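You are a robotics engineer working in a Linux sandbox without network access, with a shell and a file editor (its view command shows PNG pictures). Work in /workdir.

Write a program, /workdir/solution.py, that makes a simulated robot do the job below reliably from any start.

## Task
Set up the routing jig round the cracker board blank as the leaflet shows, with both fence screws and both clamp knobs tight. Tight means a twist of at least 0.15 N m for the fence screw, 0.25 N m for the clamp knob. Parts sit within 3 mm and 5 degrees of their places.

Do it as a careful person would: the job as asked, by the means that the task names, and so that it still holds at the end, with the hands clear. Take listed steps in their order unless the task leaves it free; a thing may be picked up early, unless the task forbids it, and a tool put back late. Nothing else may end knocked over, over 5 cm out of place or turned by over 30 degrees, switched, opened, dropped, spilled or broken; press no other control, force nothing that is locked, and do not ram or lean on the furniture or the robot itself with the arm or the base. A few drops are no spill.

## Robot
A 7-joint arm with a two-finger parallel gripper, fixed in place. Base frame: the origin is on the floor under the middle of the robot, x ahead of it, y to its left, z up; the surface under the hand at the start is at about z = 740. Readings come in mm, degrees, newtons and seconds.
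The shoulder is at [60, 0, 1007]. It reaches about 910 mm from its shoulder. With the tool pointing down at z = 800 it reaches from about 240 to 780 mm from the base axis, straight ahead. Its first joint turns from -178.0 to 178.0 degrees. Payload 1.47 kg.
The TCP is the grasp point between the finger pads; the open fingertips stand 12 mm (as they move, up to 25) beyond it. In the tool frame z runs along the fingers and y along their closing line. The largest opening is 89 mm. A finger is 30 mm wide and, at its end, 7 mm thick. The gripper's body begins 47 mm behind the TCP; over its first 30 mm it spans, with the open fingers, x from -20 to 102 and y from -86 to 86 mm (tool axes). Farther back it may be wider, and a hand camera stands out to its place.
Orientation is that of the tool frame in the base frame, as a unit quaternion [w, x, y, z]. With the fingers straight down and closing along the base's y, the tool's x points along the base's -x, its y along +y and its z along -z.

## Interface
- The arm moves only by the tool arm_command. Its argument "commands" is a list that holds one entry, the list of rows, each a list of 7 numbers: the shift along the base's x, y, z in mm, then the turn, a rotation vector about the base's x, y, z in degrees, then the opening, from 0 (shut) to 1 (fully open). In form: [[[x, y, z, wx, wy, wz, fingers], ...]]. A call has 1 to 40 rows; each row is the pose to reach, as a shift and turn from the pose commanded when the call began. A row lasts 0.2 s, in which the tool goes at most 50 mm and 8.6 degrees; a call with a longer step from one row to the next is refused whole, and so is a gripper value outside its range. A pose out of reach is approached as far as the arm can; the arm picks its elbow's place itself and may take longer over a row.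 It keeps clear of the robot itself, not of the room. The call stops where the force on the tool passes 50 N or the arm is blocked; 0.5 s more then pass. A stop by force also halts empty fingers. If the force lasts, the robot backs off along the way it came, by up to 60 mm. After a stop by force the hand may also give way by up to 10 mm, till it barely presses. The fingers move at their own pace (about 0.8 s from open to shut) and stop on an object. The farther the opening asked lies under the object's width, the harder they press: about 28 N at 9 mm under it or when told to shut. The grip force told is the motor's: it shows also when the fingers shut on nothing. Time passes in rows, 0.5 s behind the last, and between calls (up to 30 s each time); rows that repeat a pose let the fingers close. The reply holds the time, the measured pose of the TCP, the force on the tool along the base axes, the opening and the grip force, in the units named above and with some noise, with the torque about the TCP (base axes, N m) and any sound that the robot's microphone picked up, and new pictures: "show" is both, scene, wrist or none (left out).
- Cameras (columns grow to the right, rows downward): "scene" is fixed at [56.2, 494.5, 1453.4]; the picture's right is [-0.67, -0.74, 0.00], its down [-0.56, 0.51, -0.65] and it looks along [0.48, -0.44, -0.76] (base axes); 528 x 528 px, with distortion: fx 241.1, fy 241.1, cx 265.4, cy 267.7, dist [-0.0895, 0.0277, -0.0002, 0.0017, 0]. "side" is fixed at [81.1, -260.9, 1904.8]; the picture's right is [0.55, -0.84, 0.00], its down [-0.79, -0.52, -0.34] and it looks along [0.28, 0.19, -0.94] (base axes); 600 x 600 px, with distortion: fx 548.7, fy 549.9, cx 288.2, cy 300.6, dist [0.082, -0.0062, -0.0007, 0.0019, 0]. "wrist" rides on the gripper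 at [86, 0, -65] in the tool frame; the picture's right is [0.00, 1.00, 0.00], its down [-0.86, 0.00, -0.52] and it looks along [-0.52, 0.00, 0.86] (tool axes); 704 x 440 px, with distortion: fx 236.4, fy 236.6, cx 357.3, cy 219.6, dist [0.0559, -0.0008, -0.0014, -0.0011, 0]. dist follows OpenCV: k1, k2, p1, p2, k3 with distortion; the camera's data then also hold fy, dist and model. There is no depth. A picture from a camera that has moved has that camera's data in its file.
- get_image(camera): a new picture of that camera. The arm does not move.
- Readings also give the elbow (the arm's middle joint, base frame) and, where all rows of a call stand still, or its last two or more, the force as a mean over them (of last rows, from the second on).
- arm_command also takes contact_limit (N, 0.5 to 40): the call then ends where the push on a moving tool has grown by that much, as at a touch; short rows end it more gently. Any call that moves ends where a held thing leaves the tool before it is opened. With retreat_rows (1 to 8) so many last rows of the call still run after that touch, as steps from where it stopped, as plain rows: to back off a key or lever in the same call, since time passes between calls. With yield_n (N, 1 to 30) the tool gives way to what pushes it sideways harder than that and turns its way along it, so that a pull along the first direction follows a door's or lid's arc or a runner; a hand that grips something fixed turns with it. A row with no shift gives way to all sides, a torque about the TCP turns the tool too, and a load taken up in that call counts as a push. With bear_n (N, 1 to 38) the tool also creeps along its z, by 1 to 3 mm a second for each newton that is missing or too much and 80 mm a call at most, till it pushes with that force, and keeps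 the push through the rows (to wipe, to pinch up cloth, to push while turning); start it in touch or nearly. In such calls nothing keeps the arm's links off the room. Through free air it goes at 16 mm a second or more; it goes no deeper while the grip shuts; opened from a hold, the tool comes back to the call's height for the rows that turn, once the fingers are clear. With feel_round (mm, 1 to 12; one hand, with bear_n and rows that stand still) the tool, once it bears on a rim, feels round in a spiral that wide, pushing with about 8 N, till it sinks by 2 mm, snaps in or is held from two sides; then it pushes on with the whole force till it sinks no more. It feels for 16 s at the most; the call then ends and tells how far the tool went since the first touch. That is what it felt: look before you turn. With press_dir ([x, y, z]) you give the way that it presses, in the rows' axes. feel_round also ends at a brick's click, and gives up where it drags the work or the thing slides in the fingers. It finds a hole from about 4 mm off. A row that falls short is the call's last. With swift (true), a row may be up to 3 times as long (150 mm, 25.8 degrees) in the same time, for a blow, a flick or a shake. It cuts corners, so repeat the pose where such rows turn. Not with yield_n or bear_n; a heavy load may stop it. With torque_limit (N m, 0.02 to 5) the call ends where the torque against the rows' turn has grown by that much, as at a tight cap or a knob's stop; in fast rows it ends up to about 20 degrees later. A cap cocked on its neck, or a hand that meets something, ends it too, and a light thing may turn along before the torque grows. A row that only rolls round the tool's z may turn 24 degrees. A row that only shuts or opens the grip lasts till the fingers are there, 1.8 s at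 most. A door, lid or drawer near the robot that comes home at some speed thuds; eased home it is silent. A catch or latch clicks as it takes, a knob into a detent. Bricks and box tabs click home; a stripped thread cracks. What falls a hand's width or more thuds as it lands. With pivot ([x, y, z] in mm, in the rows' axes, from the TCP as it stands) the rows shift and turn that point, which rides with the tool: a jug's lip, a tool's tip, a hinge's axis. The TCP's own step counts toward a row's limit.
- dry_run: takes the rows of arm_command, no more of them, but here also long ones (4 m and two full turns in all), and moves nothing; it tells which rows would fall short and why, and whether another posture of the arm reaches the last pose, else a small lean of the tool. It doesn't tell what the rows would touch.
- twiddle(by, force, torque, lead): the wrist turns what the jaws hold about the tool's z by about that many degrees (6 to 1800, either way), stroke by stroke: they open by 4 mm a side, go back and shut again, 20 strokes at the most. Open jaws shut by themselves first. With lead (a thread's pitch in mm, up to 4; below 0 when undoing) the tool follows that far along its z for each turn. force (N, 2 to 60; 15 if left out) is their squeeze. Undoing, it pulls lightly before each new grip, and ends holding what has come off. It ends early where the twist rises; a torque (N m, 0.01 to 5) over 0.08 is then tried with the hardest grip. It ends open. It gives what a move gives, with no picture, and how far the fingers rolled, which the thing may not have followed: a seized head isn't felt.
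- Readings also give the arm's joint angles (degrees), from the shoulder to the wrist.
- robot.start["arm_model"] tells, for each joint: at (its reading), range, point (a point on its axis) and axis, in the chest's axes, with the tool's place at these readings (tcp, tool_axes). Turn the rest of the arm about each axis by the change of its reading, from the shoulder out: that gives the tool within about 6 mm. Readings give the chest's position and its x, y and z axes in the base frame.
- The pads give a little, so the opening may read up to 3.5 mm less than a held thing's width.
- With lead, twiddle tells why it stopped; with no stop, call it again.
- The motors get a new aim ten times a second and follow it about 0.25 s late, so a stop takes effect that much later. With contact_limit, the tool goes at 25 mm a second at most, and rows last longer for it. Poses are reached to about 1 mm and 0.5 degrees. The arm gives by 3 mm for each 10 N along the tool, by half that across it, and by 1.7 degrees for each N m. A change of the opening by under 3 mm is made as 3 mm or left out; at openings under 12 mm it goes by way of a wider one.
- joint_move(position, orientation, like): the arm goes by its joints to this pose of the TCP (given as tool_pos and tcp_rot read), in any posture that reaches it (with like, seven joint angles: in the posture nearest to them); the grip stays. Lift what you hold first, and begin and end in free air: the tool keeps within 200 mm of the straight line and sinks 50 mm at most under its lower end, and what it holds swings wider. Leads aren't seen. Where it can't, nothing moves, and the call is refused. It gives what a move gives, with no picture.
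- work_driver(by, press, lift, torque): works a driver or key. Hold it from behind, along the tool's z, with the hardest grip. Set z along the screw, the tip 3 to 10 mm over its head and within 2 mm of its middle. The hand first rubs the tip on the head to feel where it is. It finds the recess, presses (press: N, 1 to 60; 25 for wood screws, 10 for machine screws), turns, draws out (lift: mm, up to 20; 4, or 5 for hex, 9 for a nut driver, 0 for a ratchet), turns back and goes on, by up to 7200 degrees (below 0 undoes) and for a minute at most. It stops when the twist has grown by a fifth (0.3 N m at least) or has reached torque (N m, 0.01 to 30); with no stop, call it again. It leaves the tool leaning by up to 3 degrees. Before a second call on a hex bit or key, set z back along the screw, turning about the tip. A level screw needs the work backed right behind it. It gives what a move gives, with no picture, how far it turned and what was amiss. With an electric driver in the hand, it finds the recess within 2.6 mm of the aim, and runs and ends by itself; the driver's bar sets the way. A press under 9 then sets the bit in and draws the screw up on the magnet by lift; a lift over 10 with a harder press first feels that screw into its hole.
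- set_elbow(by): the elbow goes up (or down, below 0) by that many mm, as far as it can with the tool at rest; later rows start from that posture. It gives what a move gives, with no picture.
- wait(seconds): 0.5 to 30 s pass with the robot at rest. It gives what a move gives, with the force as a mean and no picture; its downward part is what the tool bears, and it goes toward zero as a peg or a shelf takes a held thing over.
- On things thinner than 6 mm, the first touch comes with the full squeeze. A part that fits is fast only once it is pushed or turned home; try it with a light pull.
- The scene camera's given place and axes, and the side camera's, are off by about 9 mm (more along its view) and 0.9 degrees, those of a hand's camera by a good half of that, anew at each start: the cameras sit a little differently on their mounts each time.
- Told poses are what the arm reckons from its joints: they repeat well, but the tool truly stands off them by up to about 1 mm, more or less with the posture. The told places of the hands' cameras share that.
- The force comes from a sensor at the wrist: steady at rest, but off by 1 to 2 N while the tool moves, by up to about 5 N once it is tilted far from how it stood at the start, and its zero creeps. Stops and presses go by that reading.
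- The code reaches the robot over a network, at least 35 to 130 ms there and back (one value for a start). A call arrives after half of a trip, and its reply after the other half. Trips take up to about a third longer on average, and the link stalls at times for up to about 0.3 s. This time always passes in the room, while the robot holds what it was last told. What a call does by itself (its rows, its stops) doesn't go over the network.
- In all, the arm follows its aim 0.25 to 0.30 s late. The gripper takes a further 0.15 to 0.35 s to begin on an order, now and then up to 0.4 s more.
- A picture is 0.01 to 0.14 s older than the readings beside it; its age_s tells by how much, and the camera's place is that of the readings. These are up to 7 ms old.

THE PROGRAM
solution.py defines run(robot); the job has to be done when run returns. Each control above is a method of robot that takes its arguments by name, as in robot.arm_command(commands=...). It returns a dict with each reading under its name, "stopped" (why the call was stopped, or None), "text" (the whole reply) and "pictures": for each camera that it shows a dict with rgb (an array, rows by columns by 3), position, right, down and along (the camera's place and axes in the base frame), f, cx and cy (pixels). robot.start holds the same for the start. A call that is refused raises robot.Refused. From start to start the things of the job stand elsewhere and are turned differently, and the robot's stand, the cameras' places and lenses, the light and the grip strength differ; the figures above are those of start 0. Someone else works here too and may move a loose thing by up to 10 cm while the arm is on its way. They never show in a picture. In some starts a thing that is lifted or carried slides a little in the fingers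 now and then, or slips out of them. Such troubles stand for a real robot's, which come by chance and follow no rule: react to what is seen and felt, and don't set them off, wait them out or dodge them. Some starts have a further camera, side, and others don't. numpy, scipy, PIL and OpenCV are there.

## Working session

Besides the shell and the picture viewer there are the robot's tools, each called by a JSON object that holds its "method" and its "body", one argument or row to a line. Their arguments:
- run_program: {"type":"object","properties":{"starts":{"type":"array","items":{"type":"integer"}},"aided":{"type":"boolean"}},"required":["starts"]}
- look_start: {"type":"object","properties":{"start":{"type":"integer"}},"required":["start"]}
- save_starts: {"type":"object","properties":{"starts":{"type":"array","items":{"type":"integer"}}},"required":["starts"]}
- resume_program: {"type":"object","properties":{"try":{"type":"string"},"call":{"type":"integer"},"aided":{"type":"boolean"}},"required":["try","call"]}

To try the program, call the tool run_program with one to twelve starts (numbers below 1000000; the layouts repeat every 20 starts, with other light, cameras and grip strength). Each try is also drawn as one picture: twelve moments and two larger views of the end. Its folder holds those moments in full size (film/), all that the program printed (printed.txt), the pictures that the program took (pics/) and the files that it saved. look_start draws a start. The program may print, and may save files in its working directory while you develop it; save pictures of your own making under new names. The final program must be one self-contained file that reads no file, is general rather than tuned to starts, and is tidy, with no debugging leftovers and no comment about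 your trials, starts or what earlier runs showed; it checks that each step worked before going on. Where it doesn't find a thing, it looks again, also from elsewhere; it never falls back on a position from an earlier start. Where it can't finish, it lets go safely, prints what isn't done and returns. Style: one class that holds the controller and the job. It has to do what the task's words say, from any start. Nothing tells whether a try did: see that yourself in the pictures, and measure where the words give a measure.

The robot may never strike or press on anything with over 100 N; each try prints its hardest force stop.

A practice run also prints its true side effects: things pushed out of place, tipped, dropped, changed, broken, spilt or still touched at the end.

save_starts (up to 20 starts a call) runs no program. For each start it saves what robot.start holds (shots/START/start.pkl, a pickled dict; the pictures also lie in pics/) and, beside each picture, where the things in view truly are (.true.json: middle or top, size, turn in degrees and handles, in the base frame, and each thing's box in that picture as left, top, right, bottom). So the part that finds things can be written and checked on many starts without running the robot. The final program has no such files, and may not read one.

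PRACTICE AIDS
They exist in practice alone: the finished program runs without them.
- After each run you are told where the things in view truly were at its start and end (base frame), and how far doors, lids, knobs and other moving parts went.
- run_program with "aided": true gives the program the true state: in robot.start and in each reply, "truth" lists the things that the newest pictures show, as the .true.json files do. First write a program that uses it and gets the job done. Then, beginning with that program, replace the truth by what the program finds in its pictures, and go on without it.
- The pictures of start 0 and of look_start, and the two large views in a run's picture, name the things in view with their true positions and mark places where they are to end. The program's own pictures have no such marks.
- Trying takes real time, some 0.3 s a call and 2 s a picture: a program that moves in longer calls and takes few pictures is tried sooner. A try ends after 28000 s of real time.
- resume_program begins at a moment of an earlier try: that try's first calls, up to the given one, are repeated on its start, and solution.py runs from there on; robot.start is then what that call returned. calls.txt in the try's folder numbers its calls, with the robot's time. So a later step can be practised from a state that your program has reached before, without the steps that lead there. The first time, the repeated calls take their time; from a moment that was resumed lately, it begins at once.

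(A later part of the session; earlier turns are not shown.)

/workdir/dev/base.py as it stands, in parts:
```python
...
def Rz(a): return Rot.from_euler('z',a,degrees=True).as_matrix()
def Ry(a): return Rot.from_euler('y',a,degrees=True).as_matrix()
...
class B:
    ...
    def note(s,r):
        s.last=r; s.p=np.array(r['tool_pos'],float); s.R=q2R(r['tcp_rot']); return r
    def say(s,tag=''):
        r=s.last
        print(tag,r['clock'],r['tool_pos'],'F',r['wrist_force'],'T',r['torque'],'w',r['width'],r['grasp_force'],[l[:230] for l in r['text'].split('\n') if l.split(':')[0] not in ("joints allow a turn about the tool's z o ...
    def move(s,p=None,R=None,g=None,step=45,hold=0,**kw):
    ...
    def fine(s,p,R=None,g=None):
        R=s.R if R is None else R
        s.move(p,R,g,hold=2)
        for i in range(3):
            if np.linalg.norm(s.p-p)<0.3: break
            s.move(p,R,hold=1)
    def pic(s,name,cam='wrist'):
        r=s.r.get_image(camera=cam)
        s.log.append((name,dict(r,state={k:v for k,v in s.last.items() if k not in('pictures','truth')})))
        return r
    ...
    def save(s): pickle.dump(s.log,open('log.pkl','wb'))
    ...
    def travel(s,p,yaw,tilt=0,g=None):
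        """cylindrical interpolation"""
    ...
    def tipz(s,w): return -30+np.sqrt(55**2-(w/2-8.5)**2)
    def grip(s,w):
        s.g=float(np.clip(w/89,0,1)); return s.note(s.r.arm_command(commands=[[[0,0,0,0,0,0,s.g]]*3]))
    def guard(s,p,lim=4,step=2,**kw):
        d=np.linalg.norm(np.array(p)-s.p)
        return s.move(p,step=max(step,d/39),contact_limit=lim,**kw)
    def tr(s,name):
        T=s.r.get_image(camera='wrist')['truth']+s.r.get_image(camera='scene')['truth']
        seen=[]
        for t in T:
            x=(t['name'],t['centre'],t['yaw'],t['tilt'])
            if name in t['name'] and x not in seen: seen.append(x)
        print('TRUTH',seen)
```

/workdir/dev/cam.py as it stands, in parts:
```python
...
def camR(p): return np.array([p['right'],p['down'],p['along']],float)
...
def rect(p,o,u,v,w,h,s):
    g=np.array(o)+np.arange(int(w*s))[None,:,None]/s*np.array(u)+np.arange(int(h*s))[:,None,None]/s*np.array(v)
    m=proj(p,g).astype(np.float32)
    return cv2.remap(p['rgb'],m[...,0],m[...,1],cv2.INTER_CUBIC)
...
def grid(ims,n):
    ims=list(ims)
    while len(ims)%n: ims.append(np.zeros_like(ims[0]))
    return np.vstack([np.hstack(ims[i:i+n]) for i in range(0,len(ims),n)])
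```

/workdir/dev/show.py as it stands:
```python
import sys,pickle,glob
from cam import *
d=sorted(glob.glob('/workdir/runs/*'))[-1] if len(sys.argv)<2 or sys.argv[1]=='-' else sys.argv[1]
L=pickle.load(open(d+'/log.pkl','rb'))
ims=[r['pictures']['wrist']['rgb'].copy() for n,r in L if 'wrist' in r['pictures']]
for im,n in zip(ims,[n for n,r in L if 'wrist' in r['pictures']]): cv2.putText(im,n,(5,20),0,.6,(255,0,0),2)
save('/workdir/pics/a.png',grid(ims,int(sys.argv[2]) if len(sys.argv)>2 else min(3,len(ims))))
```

View /workdir/pics/a.png

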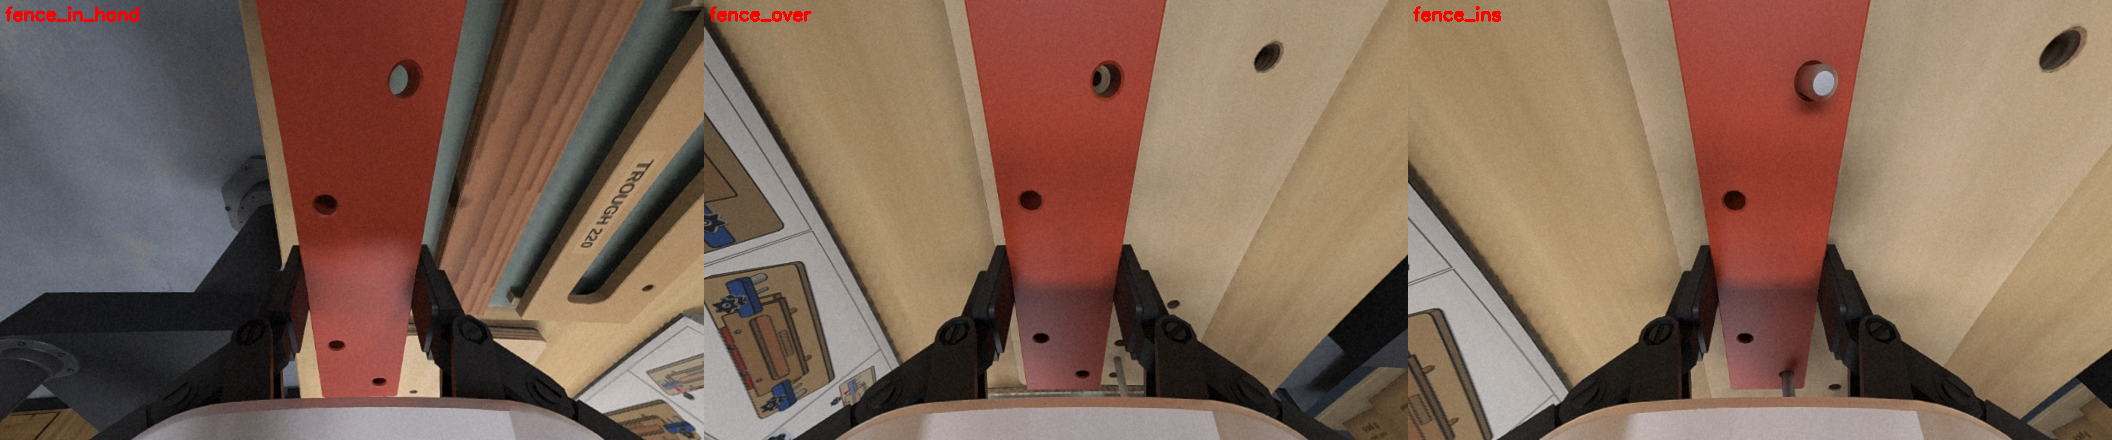

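```bash
cd /workdir; ls runs; tail -3 runs/007_start11/calls.txt
cat dev/base.py > solution.py; cat >> solution.py <<'EOF'
def run(robot):
    b=B(robot)
    b.grip(66); b.move(b.p+[0,0,100],step=25)
    # screw at (544,-438), head toward the robot/left
    b.travel([544,-438,900],-56,0,.4); b.move(hold=1); b.pic('s0')
    b.travel([544,-438,900],34,0,.4); b.move(hold=1); b.pic('s1')
    b.travel([544,-438,900],-146,0,.4); b.move(hold=1); b.pic('s2')
    b.save()
EOF
```

```text
002_start11
003_start11
004_start11
005_start11
006_start11
007_start11
31 46.9 s get_image
32 48.0 s wait
33 48.0 s get_image
```

```bash
cd /workdir/dev; cat > t1.py <<'EOF'
from cam import *
import pickle
from scipy.spatial.transform import Rotation as Rot
def fix(p,x=np.array([-0.92,3.34,-7.64,0.59,-0.15,-0.36])):
    C=camR(p); q=dict(p); q['position']=p['position']+C.T@x[:3]; C2=Rot.from_rotvec(x[3:6],degrees=True).as_matrix()@C
    q['right'],q['down'],q['along']=C2; return q
if __name__=='__main__':
    L={n:fix(r['pictures']['wrist']) for n,r in pickle.load(open('../runs/003_start11/log.pkl','rb'))}
    ims=[]
    for n,c in (('right455_-315',(544,-438,754)),('right520_-310',(544,-438,754)),('right277_-457',(277,-457,754)),('right287_-180',(287,-180,748)),('right455_-315',(535,-271,794)),('right389_-354',(429,-414,775)),('right389_-354',(455,-315,765)),('right280_-330',(290,-369,777))):
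        im=rect(L[n],np.array(c)+[30,30,0],[0,-1,0],[-1,0,0],60,60,8)
        for k in range(0,480,80): im[k,::4]=255; im[::4,k]=255
        ims.append(im)
    save('../pics/a.png',grid(ims,4))
EOF
python3 t1.py
```

```text
(no output)
```

View /workdir/pics/a.png

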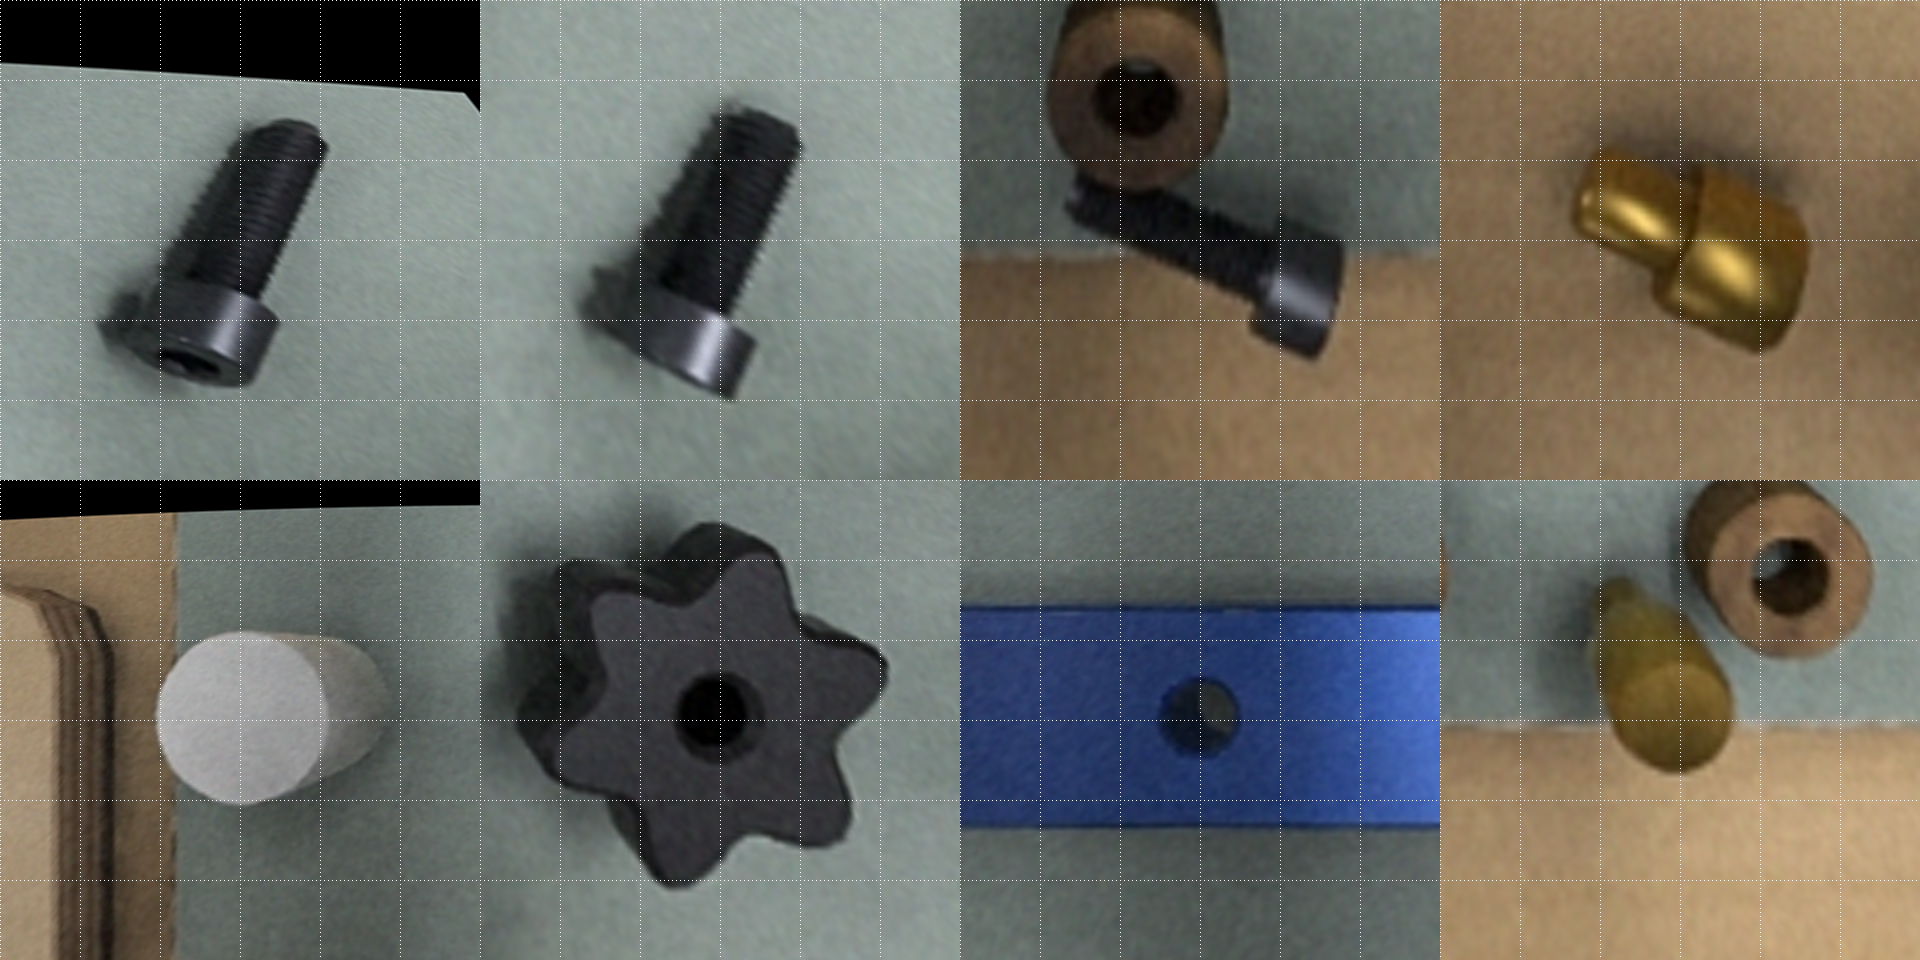

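```bash
cd /workdir; cat dev/base.py > solution.py; cat >> solution.py <<'EOF'
def run(robot):
    b=B(robot)
    b.grip(66); b.move(b.p+[0,0,130],step=25)
    b.travel([544,-438,920],-26,0,.3); b.move(hold=1)
    b.fine([540,-436,800],Rz(-26)@D)
    b.guard([540,-436,750+25]); b.say('down')
    b.grip(0); b.say('grip')
    b.move([540,-436,920],step=25); b.pic('held'); b.tr('screw')
    b.travel([420,0,920],-90)
    b.fine([420,0,810],Rz(-90)@D)
    b.guard([420,0,780],2,1); b.say('laid')
    b.grip(26); b.move([420,0,860],step=25); b.pic('laid'); b.tr('screw')
    # head centre 8.5 behind the grip
    head=np.array([420,8.5,766.4]); t=-50
    R=Rz(-90)@Ry(t)@D
    A=head+[0,-1,-5.4]
    p=A-R@np.array([-15,0,25.])
    b.travel(p+[0,0,70],-90,t,.3); b.fine(p+[0,0,15],R); b.pic('pre')
    b.guard(p,3,1); b.say('down')
    b.grip(0); b.say('grip'); b.pic('gripped')
    tip=b.R.T@(head+[0,-29.8,-3.6]-b.p); print('tip in hand',tip)
    b.move(b.p+[0,0,70],step=20); b.pic('lifted'); b.tr('screw')
    t2=t+83; R=Rz(-90)@Ry(t2)@D
    hole=np.array([517,50,780.])
    b.travel(hole+[0,0,70]-R@tip,-90,t2)
    b.fine(hole+[0,0,6]-R@tip,R); b.pic('over'); b.tr('screw'); b.say('over')
    b.guard(hole+[0,0,-12]-R@tip,3,1); b.say('in'); print('tip',b.p+b.R@tip); b.pic('in'); b.tr('screw')
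    b.save()
EOF
```

```text
(no output)
```

{"method": "resume_program", "body": {
  "try": "007_start11",
  "call": 32,
  "aided": true
}}

```text
start 11: the program ran to its end; ended at 110 s after 49 calls; force stops 0; side effects: trough fence is still touched; trough screw2 is still touched; picture: runs/008_start11/film.png
truly, at the start (base frame, mm): routing jig base middle [460.0, 5.0, 783.0], turned -90.0 degrees; drilled fence middle [301.0, 431.0, 759.0], turned 93.0 degrees; stop peg middle [287.0, -180.0, 748.0], turned 154.0 degrees; stop peg middle [280.0, -292.0, 763.0], turned -64.0 degrees; stop peg middle [290.0, -369.0, 763.0], turned -2.0 degrees; cracker board blank middle [415.0, 431.0, 759.0], turned -89.0 degrees; trough template middle [541.0, 433.0, 767.0], turned -89.0 degrees; heel post middle [535.0, -271.0, 772.0], turned 113.0 degrees; hold-down bar middle [455.0, -315.0, 757.0], turned -90.0 degrees; heel post middle [389.0, -354.0, 772.0], turned 144.0 degrees; hold-down bar middle [553.0, -350.0, 757.0], turned 139.0 degrees; fence screw middle [277.0, -457.0, 754.0], turned 135.0 degrees; fence screw middle [544.0, -438.0, 754.0], turned 34.0 degrees; clamp knob middle [429.0, -414.0, 762.0], turned 166.0 degrees; clamp knob middle [419.0, -492.0, 762.0], turned 6.0 degrees; leaflet middle [780.0, 62.0, 873.0], turned -94.0 degrees
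truly, at the end (base frame, mm): routing jig base middle [460.0, 5.0, 783.0], turned -90.0 degrees; drilled fence middle [504.0, 5.0, 770.0], turned -90.0 degrees; stop peg middle [287.0, -180.0, 748.0], turned 154.0 degrees; stop peg middle [280.0, -292.0, 763.0], turned -64.0 degrees; stop peg middle [290.0, -369.0, 763.0], turned -2.0 degrees; cracker board blank middle [415.0, 431.0, 759.0], turned -89.0 degrees; trough template middle [541.0, 433.0, 767.0], turned -89.0 degrees; heel post middle [535.0, -271.0, 772.0], turned 113.0 degrees; hold-down bar middle [455.0, -315.0, 757.0], turned -90.0 degrees; heel post middle [389.0, -354.0, 772.0], turned 144.0 degrees; hold-down bar middle [553.0, -350.0, 757.0], turned 139.0 degrees; fence screw middle [277.0, -457.0, 754.0], turned 135.0 degrees; fence screw middle [517.0, 50.0, 786.0], turned -75.0 degrees; clamp knob middle [429.0, -414.0, 762.0], turned 166.0 degrees; clamp knob middle [419.0, -492.0, 762.0], turned 6.0 degrees; leaflet middle [780.0, 62.0, 873.0], turned -94.0 degrees
down 64.2 [539.7, -435.7, 775.3] F [0.2, 0.0, 0.2] T [-0.01, 0.04, 0.0] w 26.7 0.1 []
grip 66.0 [539.8, -435.8, 775.3] F [0.2, -0.2, 0.2] T [0.01, 0.02, 0.0] w 12.9 27.8 ['mean force: [0.15, -0.02, 0.12]']
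TRUTH [('fence screw', [277.0, -457.0, 754.0], 135.0, 83), ('fence screw', [544.0, -438.0, 899.0], 39.0, 83)]
laid 82.8 [420.1, 0.2, 786.2] F [-0.1, 0.3, 0.4] T [-0.05, 0.0, -0.01] w 12.9 28.4 ["stopped in row 27: the force on the tool changed by as much as was asked; the commanded pose now lies on the row's line, as far along as the tool got"]
TRUTH [('fence screw', [277.0, -457.0, 754.0], 135.0, 83), ('fence screw', [420.0, -3.0, 765.0], -25.0, 83)]
down 95.0 [420.0, 16.9, 788.7] F [-1.5, -0.7, -1.4] T [-0.08, -0.11, 0.14] w 25.5 0.1 []
grip 96.8 [419.9, 16.9, 788.8] F [-1.4, -0.6, -1.2] T [-0.09, -0.1, 0.12] w 12.9 27.6 ['mean force: [-1.5, -0.59, -1.19]']
tip in hand [ 4.6849259  -0.15613915 45.97039362]
TRUTH [('fence screw', [277.0, -457.0, 754.0], 135.0, 83), ('fence screw', [420.0, -3.0, 835.0], -25.0, 83)]
TRUTH [('fence screw', [277.0, -457.0, 754.0], 135.0, 83), ('fence screw', [518.0, 50.0, 803.0], -75.0, 1)]
over 105.6 [517.1, 28.4, 826.7] F [0.7, 0.9, 0.5] T [-0.18, 0.08, 0.06] w 12.9 27.8 []
in 110.0 [516.8, 28.9, 809.2] F [1.0, 0.6, 1.6] T [-0.21, 0.11, 0.07] w 12.9 28.0 []
tip [517.39353025  50.09848843 768.14489301]
TRUTH [('fence screw', [277.0, -457.0, 754.0], 135.0, 83), ('fence screw', [517.0, 50.0, 786.0], -75.0, 1)]
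```

```bash
cd /workdir/dev; python3 show.py; head -4 ../runs/008*/printed.txt; tail -2 ../runs/008*/calls.txt
```

```text
down 64.2 [539.7, -435.7, 775.3] F [0.2, 0.0, 0.2] T [-0.01, 0.04, 0.0] w 26.7 0.1 []
grip 66.0 [539.8, -435.8, 775.3] F [0.2, -0.2, 0.2] T [0.01, 0.02, 0.0] w 12.9 27.8 ['mean force: [0.15, -0.02, 0.12]']
TRUTH [('fence screw', [277.0, -457.0, 754.0], 135.0, 83), ('fence screw', [544.0, -438.0, 899.0], 39.0, 83)]
laid 82.8 [420.1, 0.2, 786.2] F [-0.1, 0.3, 0.4] T [-0.05, 0.0, -0.01] w 12.9 28.4 ["stopped in row 27: the force on the tool changed by as much as was asked; the commanded pose now lies on the row's line, as far along as the tool got"]
80 110.1 s get_image
81 110.1 s get_image
```

View /workdir/pics/a.png

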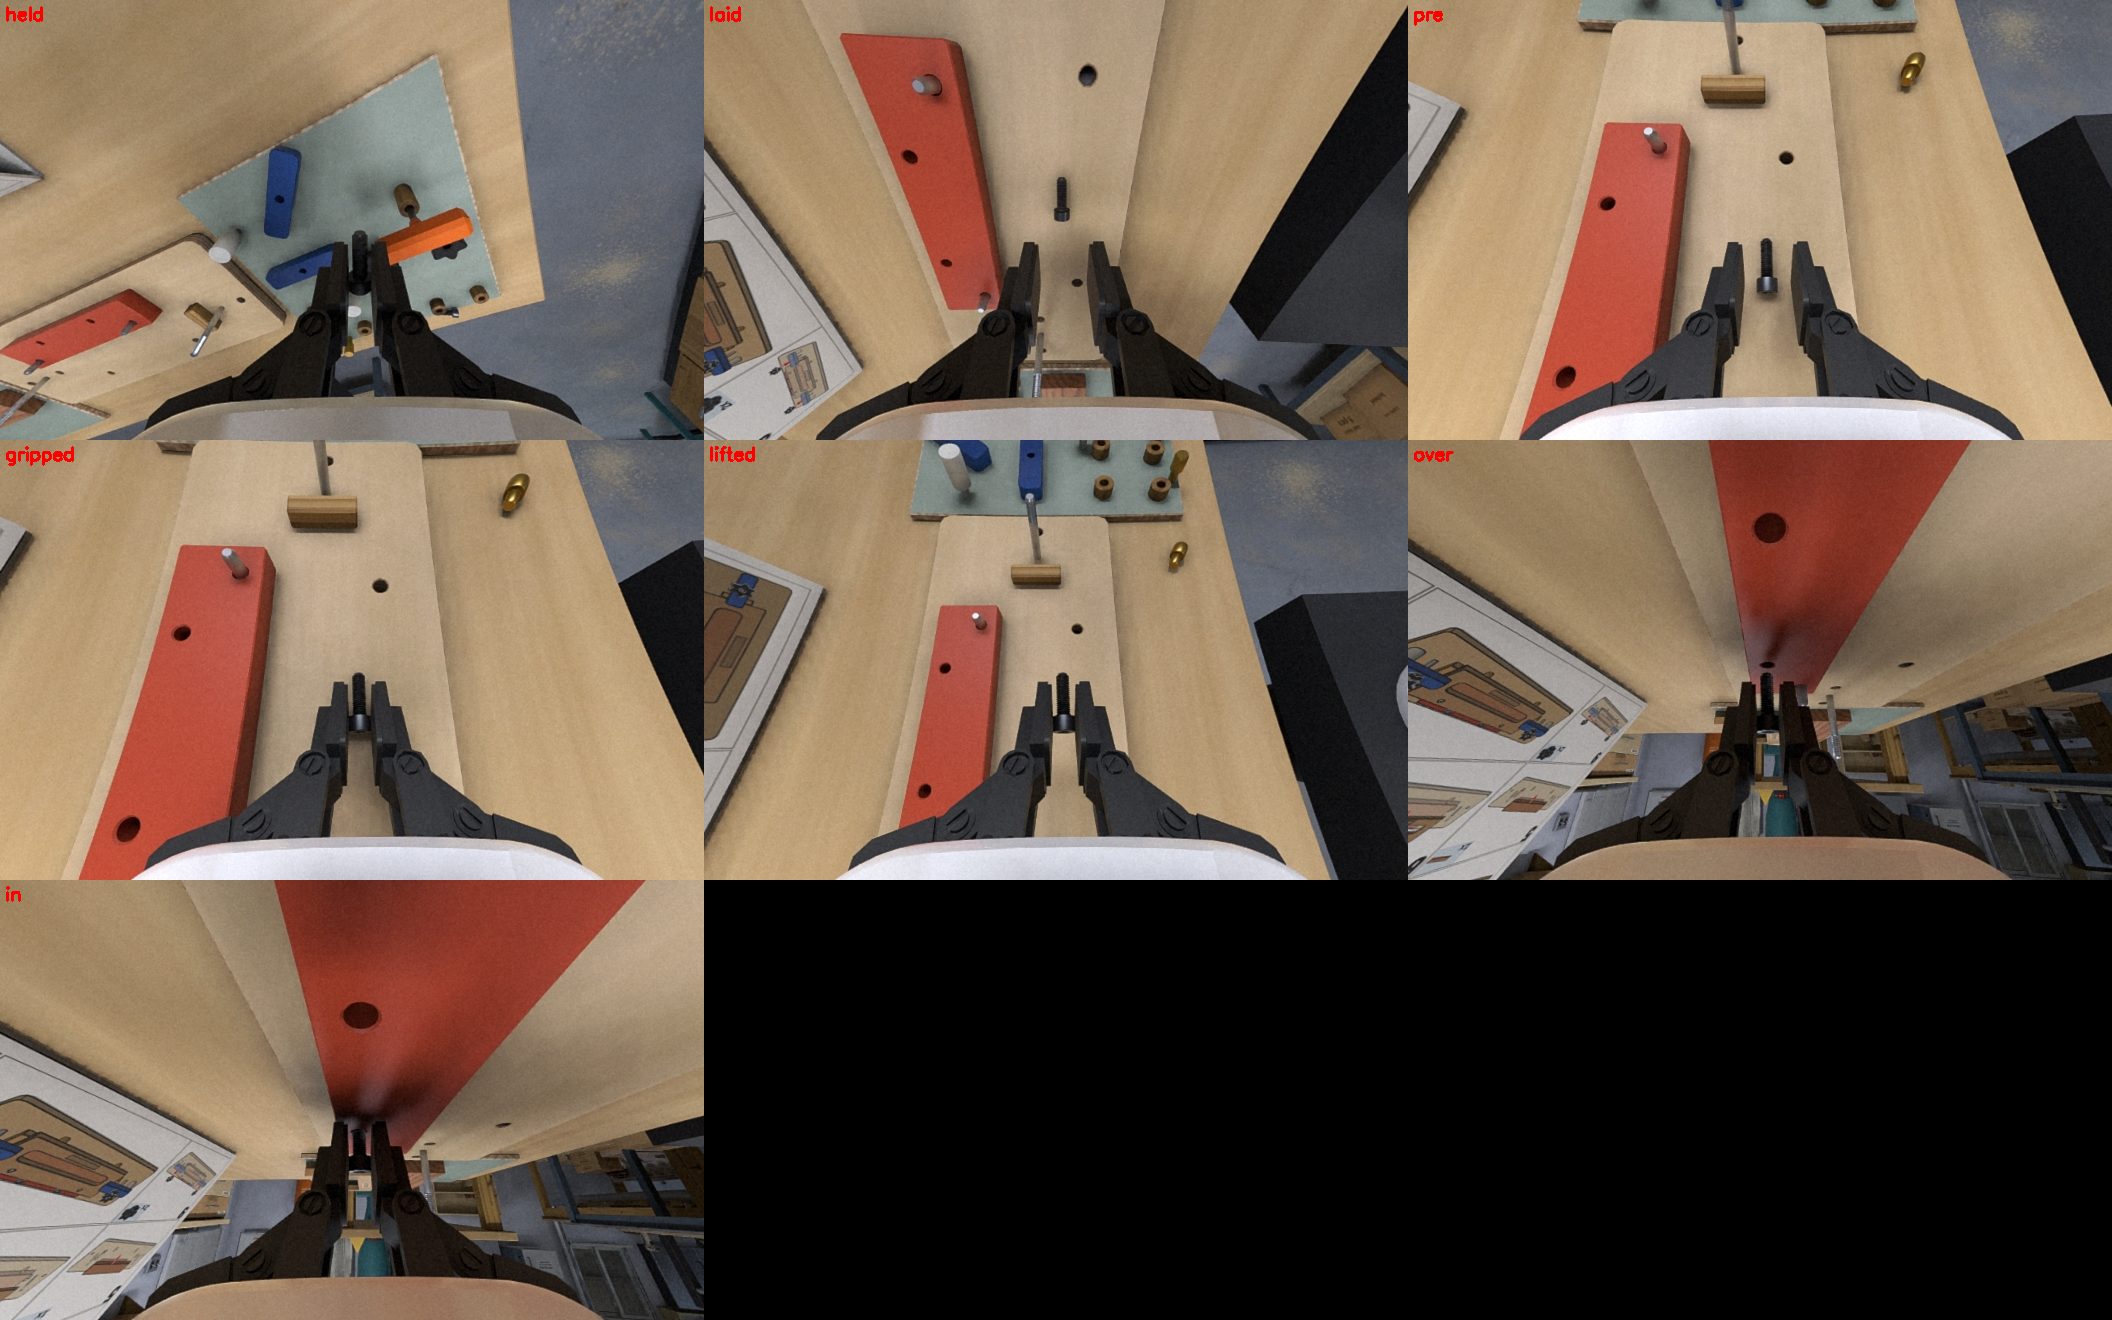

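```bash
cd /workdir; cat dev/base.py > solution.py; cat >> solution.py <<'EOF'
def run(robot):
    b=B(robot)
    b.move(b.p+[0,0,1.5],g=0)
    b.grip(24); b.say('open'); b.move(b.p+[0,0,50],step=20); b.tr('screw')
    b.travel([517,50,850],-90,0,.3); b.pic('dropped')
    b.fine([517,50,825],Rz(-90)@D)
    b.guard([517,50,787+25-1]); b.say('at head'); b.pic('head')
    for i in range(4):
        b.note(robot.twiddle(by=1800,force=15,torque=.25,lead=1.25)); b.say('tw'); print(b.last['joint angles'][6]); b.tr('screw')
        b.pic(f'tw{i}')
        if 'twist' in b.last['text'] : break
    print(b.last['text'])
    b.save()
EOF
```

```text
(no output)
```

{"method": "resume_program", "body": {
  "try": "008_start11",
  "call": 78,
  "aided": true
}}

```text
start 11: the program ran to its end; ended at 257 s after 25 calls; force stops 0; side effects: none; picture: runs/009_start11/film.png
truly, at the start (base frame, mm): routing jig base middle [460.0, 5.0, 783.0], turned -90.0 degrees; drilled fence middle [301.0, 431.0, 759.0], turned 93.0 degrees; stop peg middle [287.0, -180.0, 748.0], turned 154.0 degrees; stop peg middle [280.0, -292.0, 763.0], turned -64.0 degrees; stop peg middle [290.0, -369.0, 763.0], turned -2.0 degrees; cracker board blank middle [415.0, 431.0, 759.0], turned -89.0 degrees; trough template middle [541.0, 433.0, 767.0], turned -89.0 degrees; heel post middle [535.0, -271.0, 772.0], turned 113.0 degrees; hold-down bar middle [455.0, -315.0, 757.0], turned -90.0 degrees; heel post middle [389.0, -354.0, 772.0], turned 144.0 degrees; hold-down bar middle [553.0, -350.0, 757.0], turned 139.0 degrees; fence screw middle [277.0, -457.0, 754.0], turned 135.0 degrees; fence screw middle [544.0, -438.0, 754.0], turned 34.0 degrees; clamp knob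 middle [429.0, -414.0, 762.0], turned 166.0 degrees; clamp knob middle [419.0, -492.0, 762.0], turned 6.0 degrees; leaflet middle [780.0, 62.0, 873.0], turned -94.0 degrees
truly, at the end (base frame, mm): routing jig base middle [460.0, 5.0, 783.0], turned -90.0 degrees; drilled fence middle [504.0, 5.0, 770.0], turned -90.0 degrees; stop peg middle [287.0, -180.0, 748.0], turned 154.0 degrees; stop peg middle [280.0, -292.0, 763.0], turned -64.0 degrees; stop peg middle [290.0, -369.0, 763.0], turned -2.0 degrees; cracker board blank middle [415.0, 431.0, 759.0], turned -89.0 degrees; trough template middle [541.0, 433.0, 767.0], turned -89.0 degrees; heel post middle [535.0, -271.0, 772.0], turned 113.0 degrees; hold-down bar middle [455.0, -315.0, 757.0], turned -90.0 degrees; heel post middle [389.0, -354.0, 772.0], turned 144.0 degrees; hold-down bar middle [553.0, -350.0, 757.0], turned 139.0 degrees; fence screw middle [277.0, -457.0, 754.0], turned 135.0 degrees; fence screw middle [517.0, 50.0, 771.0], turned -94.0 degrees; clamp knob middle [429.0, -414.0, 762.0], turned 166.0 degrees; clamp knob middle [419.0, -492.0, 762.0], turned 6.0 degrees; leaflet middle [780.0, 62.0, 873.0], turned -94.0 degrees
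open 112.4 [517.2, 29.9, 810.0] F [0.8, 0.9, 1.0] T [-0.2, 0.1, 0.07] w 24.0 0.1 ['mean force: [0.8, 0.84, 0.96]']
TRUTH [('fence screw', [277.0, -457.0, 754.0], 135.0, 83), ('fence screw', [517.0, 50.0, 776.0], -75.0, 0)]
at head 121.5 [516.8, 49.8, 811.3] F [0.3, 0.2, 0.0] T [-0.03, 0.04, -0.01] w 26.7 0.0 []
tw 182.8 [516.3, 50.1, 807.0] F [0.1, 0.2, 0.2] T [-0.03, 0.01, 0.0] w 20.1 0.1 ['mean force: [0.17, 0.06, 0.01]', 'fingers rolled: 960.0', 'strokes: 6']
154.3
TRUTH [('fence screw', [277.0, -457.0, 754.0], 135.0, 83), ('fence screw', [517.0, 50.0, 773.0], 47.0, 0)]
tw 230.1 [516.5, 50.4, 805.1] F [0.2, 0.0, 0.2] T [0.01, 0.03, 0.0] w 20.1 0.0 ['mean force: [0.41, 0.01, 0.23]', 'fingers rolled: 412.0', 'strokes: 5', 'stopped: it turns too hard, or the strokes slip, at about 0.19 N m']
68.6
TRUTH [('fence screw', [277.0, -457.0, 754.0], 135.0, 83), ('fence screw', [517.0, 50.0, 771.0], -79.0, 0)]
tw 256.8 [515.6, 50.1, 807.1] F [0.1, 0.0, 0.1] T [0.01, 0.01, 0.0] w 20.7 0.0 ['mean force: [0.14, 0.02, 0.15]', 'fingers rolled: 121.0', 'strokes: 4', 'stopped: the twist at the wrist rose to the torque asked for']
14.7
TRUTH [('fence screw', [277.0, -457.0, 754.0], 135.0, 83), ('fence screw', [517.0, 50.0, 771.0], -94.0, 0)]
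clock: 256.8
tool_pos: [515.6, 50.1, 807.1]
tcp_rot: [0.002, 0.998, -0.064, 0.004]
wrist_force: [0.1, 0.0, 0.1]
mean force: [0.14, 0.02, 0.15]
torque: [0.01, 0.01, 0.0]
width: 20.7
grasp_force: 0.0
joint angles: [4.3, 12.4, 2.1, 130.9, -1.4, 36.3, 14.7]
elbow: [174.1, 10.0, 1281.9]
chest position: [0.0, 0.1, 1007.0]
chest axes: [[1.0, 0.0, 0.0], [0.0, 1.0, 0.0], [0.0, 0.0, 1.0]]
fingers rolled: 121.0
strokes: 4
stopped: the twist at the wrist rose to the torque asked for
```

```bash
cd /workdir/dev; python3 show.py; cat ../runs/009*/printed.txt | head -12; tail -12 ../runs/009*/calls.txt
```

```text
open 112.4 [517.2, 29.9, 810.0] F [0.8, 0.9, 1.0] T [-0.2, 0.1, 0.07] w 24.0 0.1 ['mean force: [0.8, 0.84, 0.96]']
TRUTH [('fence screw', [277.0, -457.0, 754.0], 135.0, 83), ('fence screw', [517.0, 50.0, 776.0], -75.0, 0)]
at head 121.5 [516.8, 49.8, 811.3] F [0.3, 0.2, 0.0] T [-0.03, 0.04, -0.01] w 26.7 0.0 []
tw 182.8 [516.3, 50.1, 807.0] F [0.1, 0.2, 0.2] T [-0.03, 0.01, 0.0] w 20.1 0.1 ['mean force: [0.17, 0.06, 0.01]', 'fingers rolled: 960.0', 'strokes: 6']
154.3
TRUTH [('fence screw', [277.0, -457.0, 754.0], 135.0, 83), ('fence screw', [517.0, 50.0, 773.0], 47.0, 0)]
tw 230.1 [516.5, 50.4, 805.1] F [0.2, 0.0, 0.2] T [0.01, 0.03, 0.0] w 20.1 0.0 ['mean force: [0.41, 0.01, 0.23]', 'fingers rolled: 412.0', 'strokes: 5', 'stopped: it turns too hard, or the strokes slip, at about 0.19 N m']
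68.6
TRUTH [('fence screw', [277.0, -457.0, 754.0], 135.0, 83), ('fence screw', [517.0, 50.0, 771.0], -79.0, 0)]
tw 256.8 [515.6, 50.1, 807.1] F [0.1, 0.0, 0.1] T [0.01, 0.01, 0.0] w 20.7 0.0 ['mean force: [0.14, 0.02, 0.15]', 'fingers rolled: 121.0', 'strokes: 4', 'stopped: the twist at the wrist rose to the torque asked for']
14.7
TRUTH [('fence screw', [277.0, -457.0, 754.0], 135.0, 83), ('fence screw', [517.0, 50.0, 771.0], -94.0, 0)]
92 182.8 s twiddle
93 182.8 s get_image
94 182.9 s get_image
95 182.9 s get_image
96 230.1 s twiddle
97 230.1 s get_image
98 230.2 s get_image
99 230.2 s get_image
100 256.8 s twiddle
101 256.9 s get_image
102 256.9 s get_image
103 257.0 s get_image
```

```bash
cd /workdir
cat dev/base.py > solution.py; cat >> solution.py <<'EOF'
def run(robot):
    b=B(robot)
    b.move(b.p+[0,0,100],step=25)
    def pick(x,y,yaw,w,ztip,op):
        b.travel([x,y,920],yaw,0,op/89); b.move(hold=2)
        b.fine([x,y,ztip+b.tipz(w)+35],Rz(yaw)@D)
        b.guard([x,y,ztip+b.tipz(w)]); b.say('down')
        b.grip(max(0,w-12)); b.say('grip')
        b.move([x,y,920],step=20)
    def place(x,y,yaw,z0,z1,name,lim=6):
        b.travel([x,y,920],yaw); b.fine([x,y,z0],Rz(yaw)@D); b.pic(name+' over'); b.tr(name)
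        b.guard([x,y,z1],lim,1.5); b.say('in'); b.tr(name)
    def free(w,name):
        b.grip(w); b.move(b.p+[0,0,60],step=20); b.pic(name); b.tr(name); b.move([b.p[0],b.p[1],920])
    pick(290,-369,-45,16,766,30); place(404.6,95,-90,806,780,'peg'); free(26,'peg')
    pick(280,-292,0,16,766,30); place(445,153.5,0,806,780,'peg'); free(26,'peg')
    pick(415,431,-89,64,758,82); place(445,5,-90,815,790,'blank'); free(72,'blank')
    b.save()
    pick(541+37,433+.6,-89,39,762.5,56); place(460-15+41.5,5,-90,835,795,'template'); free(46,'template')
    pick(389,-354,-45,22,776,36); place(445,215,0,820,795,'post'); free(32,'post')
    pick(455,-315,-90,28,752,44); place(445,181,-90,862,810,'bar'); free(38,'bar')
    b.save()
    pick(429,-414,-14,39,762,56); place(445,181,-14,872,840,'knob',4); b.pic('knob')
    b.save()
EOF
```

```text
(no output)
```

{"method": "resume_program", "body": {
  "try": "009_start11",
  "call": 100,
  "aided": true
}}

```text
start 11: the program ran to its end; ended at 480 s after 170 calls; force stops 0; side effects: trough knob1 is still touched; picture: runs/010_start11/film.png
truly, at the start (base frame, mm): routing jig base middle [460.0, 5.0, 783.0], turned -90.0 degrees; drilled fence middle [301.0, 431.0, 759.0], turned 93.0 degrees; stop peg middle [287.0, -180.0, 748.0], turned 154.0 degrees; stop peg middle [280.0, -292.0, 763.0], turned -64.0 degrees; stop peg middle [290.0, -369.0, 763.0], turned -2.0 degrees; cracker board blank middle [415.0, 431.0, 759.0], turned -89.0 degrees; trough template middle [541.0, 433.0, 767.0], turned -89.0 degrees; heel post middle [535.0, -271.0, 772.0], turned 113.0 degrees; hold-down bar middle [455.0, -315.0, 757.0], turned -90.0 degrees; heel post middle [389.0, -354.0, 772.0], turned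 144.0 degrees; hold-down bar middle [553.0, -350.0, 757.0], turned 139.0 degrees; fence screw middle [277.0, -457.0, 754.0], turned 135.0 degrees; fence screw middle [544.0, -438.0, 754.0], turned 34.0 degrees; clamp knob middle [429.0, -414.0, 762.0], turned 166.0 degrees; clamp knob middle [419.0, -492.0, 762.0], turned 6.0 degrees; leaflet middle [780.0, 62.0, 873.0], turned -94.0 degrees
truly, at the end (base frame, mm): routing jig base middle [460.0, 5.0, 783.0], turned -90.0 degrees; drilled fence middle [504.0, 5.0, 770.0], turned -90.0 degrees; stop peg middle [287.0, -180.0, 748.0], turned 154.0 degrees; stop peg middle [445.0, 154.0, 761.0], turned -68.0 degrees; stop peg middle [405.0, 95.0, 761.0], turned -46.0 degrees; cracker board blank middle [442.0, 390.0, 759.0], turned -90.0 degrees; trough template middle [450.0, 5.0, 784.0], turned -90.0 degrees; heel post middle [535.0, -271.0, 772.0], turned 113.0 degrees; hold-down bar middle [444.0, 181.0, 800.0], turned -90.0 degrees; heel post middle [445.0, 215.0, 770.0], turned -172.0 degrees; hold-down bar middle [553.0, -350.0, 757.0], turned 139.0 degrees; fence screw middle [277.0, -457.0, 754.0], turned 135.0 degrees; fence screw middle [517.0, 50.0, 771.0], turned -93.0 degrees; clamp knob middle [445.0, 181.0, 828.0], turned 166.0 degrees; clamp knob middle [419.0, -492.0, 762.0], turned 6.0 degrees; first routing jig parts board middle [439.0, 431.0, 750.0], turned -89.0 degrees
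 tool changed by as much as was asked; the commanded pose now lies on the row's line, as far along as the tool got"]
TRUTH [('trough template', [451.0, 5.0, 800.0], -90.0, 0)]
TRUTH [('trough template', [450.0, 5.0, 784.0], -90.0, 4)]
down 393.2 [389.2, -354.0, 800.6] F [-0.3, 0.1, 0.3] T [0.0, -0.06, -0.01] w 35.7 0.1 []
grip 394.8 [389.1, -354.1, 800.6] F [-0.3, 0.1, 0.2] T [-0.01, -0.05, -0.01] w 21.9 27.9 ['mean force: [-0.12, 0.13, 0.21]']
TRUTH [('heel post', [535.0, -271.0, 772.0], 113.0, 0), ('heel post', [445.0, 215.0, 791.0], -171.0, 1), ('heel post', [444.0, 215.0, 791.0], -171.0, 1)]
in 408.8 [445.0, 215.6, 803.0] F [-0.1, 1.0, 0.7] T [-0.07, -0.02, 0.01] w 21.9 28.1 ["stopped in row 15: the force on the tool changed by as much as was asked; the commanded pose now lies on the row's line, as far along as the tool got"]
TRUTH [('heel post', [535.0, -271.0, 772.0], 113.0, 0), ('heel post', [445.0, 216.0, 774.0], -171.0, 1)]
TRUTH [('heel post', [535.0, -271.0, 772.0], 113.0, 0), ('heel post', [445.0, 215.0, 770.0], -172.0, 0)]
down 426.4 [454.7, -314.7, 777.2] F [0.2, 0.1, 0.6] T [-0.01, 0.01, -0.01] w 43.5 0.0 []
grip 428.2 [454.5, -314.5, 777.0] F [0.2, 0.0, 0.4] T [0.01, -0.03, -0.02] w 27.9 28.1 ['mean force: [-0.15, 0.2, 0.51]']
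TRUTH [('hold-down bar', [446.0, 181.0, 841.0], -90.0, 1), ('hold-down bar', [553.0, -350.0, 757.0], 139.0, 0)]
in 445.8 [445.3, 181.0, 819.9] F [-0.5, -0.1, 0.8] T [-0.01, -0.04, -0.01] w 27.9 27.9 ["stopped in row 32: the force on the tool changed by as much as was asked; the commanded pose now lies on the row's line, as far along as the tool got"]
TRUTH [('hold-down bar', [445.0, 181.0, 800.0], -90.0, 1), ('hold-down bar', [553.0, -350.0, 757.0], 139.0, 0)]
TRUTH [('hold-down bar', [444.0, 181.0, 800.0], -90.0, 2), ('hold-down bar', [553.0, -350.0, 757.0], 139.0, 0)]
down 464.2 [429.4, -413.9, 786.1] F [0.0, 0.2, 0.1] T [-0.03, -0.01, -0.01] w 55.5 0.1 []
grip 465.8 [429.4, -413.9, 786.1] F [-0.2, 0.3, 0.1] T [-0.01, -0.04, -0.01] w 38.7 28.0 ['mean force: [-0.1, 0.25, 0.05]']
TRUTH [('clamp knob', [444.0, 181.0, 845.0], 166.0, 0), ('clamp knob', [419.0, -492.0, 762.0], 6.0, 0)]
in 479.9 [445.3, 180.5, 856.1] F [-0.1, 0.0, 0.6] T [-0.01, 0.0, -0.01] w 38.7 27.4 ["stopped in row 13: the force on the tool changed by as much as was asked; the commanded pose now lies on the row's line, as far along as the tool got"]
TRUTH [('clamp knob', [445.0, 181.0, 828.0], 166.0, 0), ('clamp knob', [419.0, -492.0, 762.0], 6.0, 0)]
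```

```bash
cd /workdir/dev; python3 show.py; cat ../runs/010*/printed.txt | head -26 | cut -c1-200; tail -3 ../runs/010*/calls.txt
```

```text
down 271.4 [290.3, -368.3, 790.3] F [0.1, 0.2, 0.0] T [-0.01, 0.02, 0.0] w 30.0 0.1 []
grip 273.2 [289.9, -369.2, 790.5] F [0.2, -0.1, 0.3] T [0.0, 0.02, 0.0] w 15.9 27.4 ['mean force: [0.16, 0.01, 0.29]']
TRUTH [('stop peg', [287.0, -180.0, 748.0], 154.0, 90), ('stop peg', [280.0, -292.0, 763.0], -64.0, 0), ('stop peg', [405.0, 95.0, 779.0], -46.0, 0)]
in 287.1 [404.4, 94.8, 788.2] F [-0.1, 0.0, 0.1] T [-0.01, 0.0, 0.0] w 15.9 27.8 ["stopped in row 15: the force on the tool changed by as much as was asked; the commanded pose now lies on the row's li
TRUTH [('stop peg', [287.0, -180.0, 748.0], 154.0, 90), ('stop peg', [280.0, -292.0, 763.0], -64.0, 0), ('stop peg', [405.0, 95.0, 761.0], -46.0, 0)]
TRUTH [('stop peg', [287.0, -180.0, 748.0], 154.0, 90), ('stop peg', [280.0, -292.0, 763.0], -64.0, 0), ('stop peg', [405.0, 95.0, 761.0], -46.0, 0)]
down 302.3 [279.3, -292.4, 791.5] F [-0.2, 0.1, 0.1] T [0.0, -0.04, 0.01] w 29.7 0.0 []
grip 304.1 [279.2, -292.4, 791.5] F [0.0, -0.1, 0.1] T [0.01, 0.0, -0.01] w 15.9 27.3 ['mean force: [-0.1, -0.04, 0.06]']
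TRUTH [('stop peg', [287.0, -180.0, 748.0], 154.0, 90), ('stop peg', [445.0, 153.0, 778.0], -64.0, 1), ('stop peg', [405.0, 95.0, 761.0], -46.0, 0), ('stop peg', [446.0, 153.0, 778.0], -64.0, 1)]
in 315.8 [444.6, 152.4, 806.7] F [-0.7, -0.8, 0.8] T [0.02, 0.01, 0.02] w 15.9 27.9 ["stopped in row 4: the force on the tool changed by as much as was asked; the commanded pose now lies on the row's 
TRUTH [('stop peg', [287.0, -180.0, 748.0], 154.0, 90), ('stop peg', [445.0, 153.0, 778.0], -64.0, 2), ('stop peg', [405.0, 95.0, 761.0], -46.0, 0)]
TRUTH [('stop peg', [287.0, -180.0, 748.0], 154.0, 90), ('stop peg', [445.0, 154.0, 761.0], -68.0, 0), ('stop peg', [405.0, 95.0, 761.0], -46.0, 0)]
down 330.2 [414.8, 430.8, 777.7] F [-0.2, 0.1, 0.3] T [-0.01, -0.03, -0.01] w 82.5 0.0 []
grip 332.0 [414.6, 430.7, 777.7] F [-0.6, -0.7, 1.4] T [0.19, -0.06, 0.02] w 63.9 27.6 ['mean force: [-0.14, 0.05, 0.39]']
TRUTH [('cracker board blank', [441.0, 390.0, 759.0], -90.0, 0)]
in 341.7 [445.5, 5.1, 801.4] F [-1.4, 0.1, 2.0] T [0.01, -0.05, -0.01] w 51.9 0.0 ["stopped in row 14: the force on the tool changed by as much as was asked; the commanded pose now lies on the row's l
TRUTH [('cracker board blank', [441.0, 390.0, 759.0], -90.0, 0)]
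TRUTH [('cracker board blank', [441.0, 390.0, 759.0], -90.0, 0)]
down 359.9 [578.6, 433.4, 787.3] F [-0.2, 0.3, 0.2] T [-0.03, -0.04, 0.01] w 56.1 0.1 []
grip 361.6 [578.6, 433.4, 787.3] F [-0.4, 0.2, 0.1] T [0.12, -0.1, 0.03] w 40.8 27.7 ['mean force: [-0.43, 0.36, 0.44]']
TRUTH [('trough template', [451.0, 5.0, 815.0], -90.0, 0)]
in 375.2 [486.3, 5.1, 820.5] F [-0.3, 0.4, -1.9] T [-0.05, -0.09, 0.0] w 40.8 28.4 ["stopped in row 14: the force on the tool changed by as much as was asked; the commanded pose now lies on the row's 
TRUTH [('trough template', [451.0, 5.0, 800.0], -90.0, 0)]
TRUTH [('trough template', [450.0, 5.0, 784.0], -90.0, 4)]
down 393.2 [389.2, -354.0, 800.6] F [-0.3, 0.1, 0.3] T [0.0, -0.06, -0.01] w 35.7 0.1 []
grip 394.8 [389.1, -354.1, 800.6] F [-0.3, 0.1, 0.2] T [-0.01, -0.05, -0.01] w 21.9 27.9 ['mean force: [-0.12, 0.13, 0.21]']
268 480.0 s get_image
269 480.0 s get_image
270 480.1 s get_image
```

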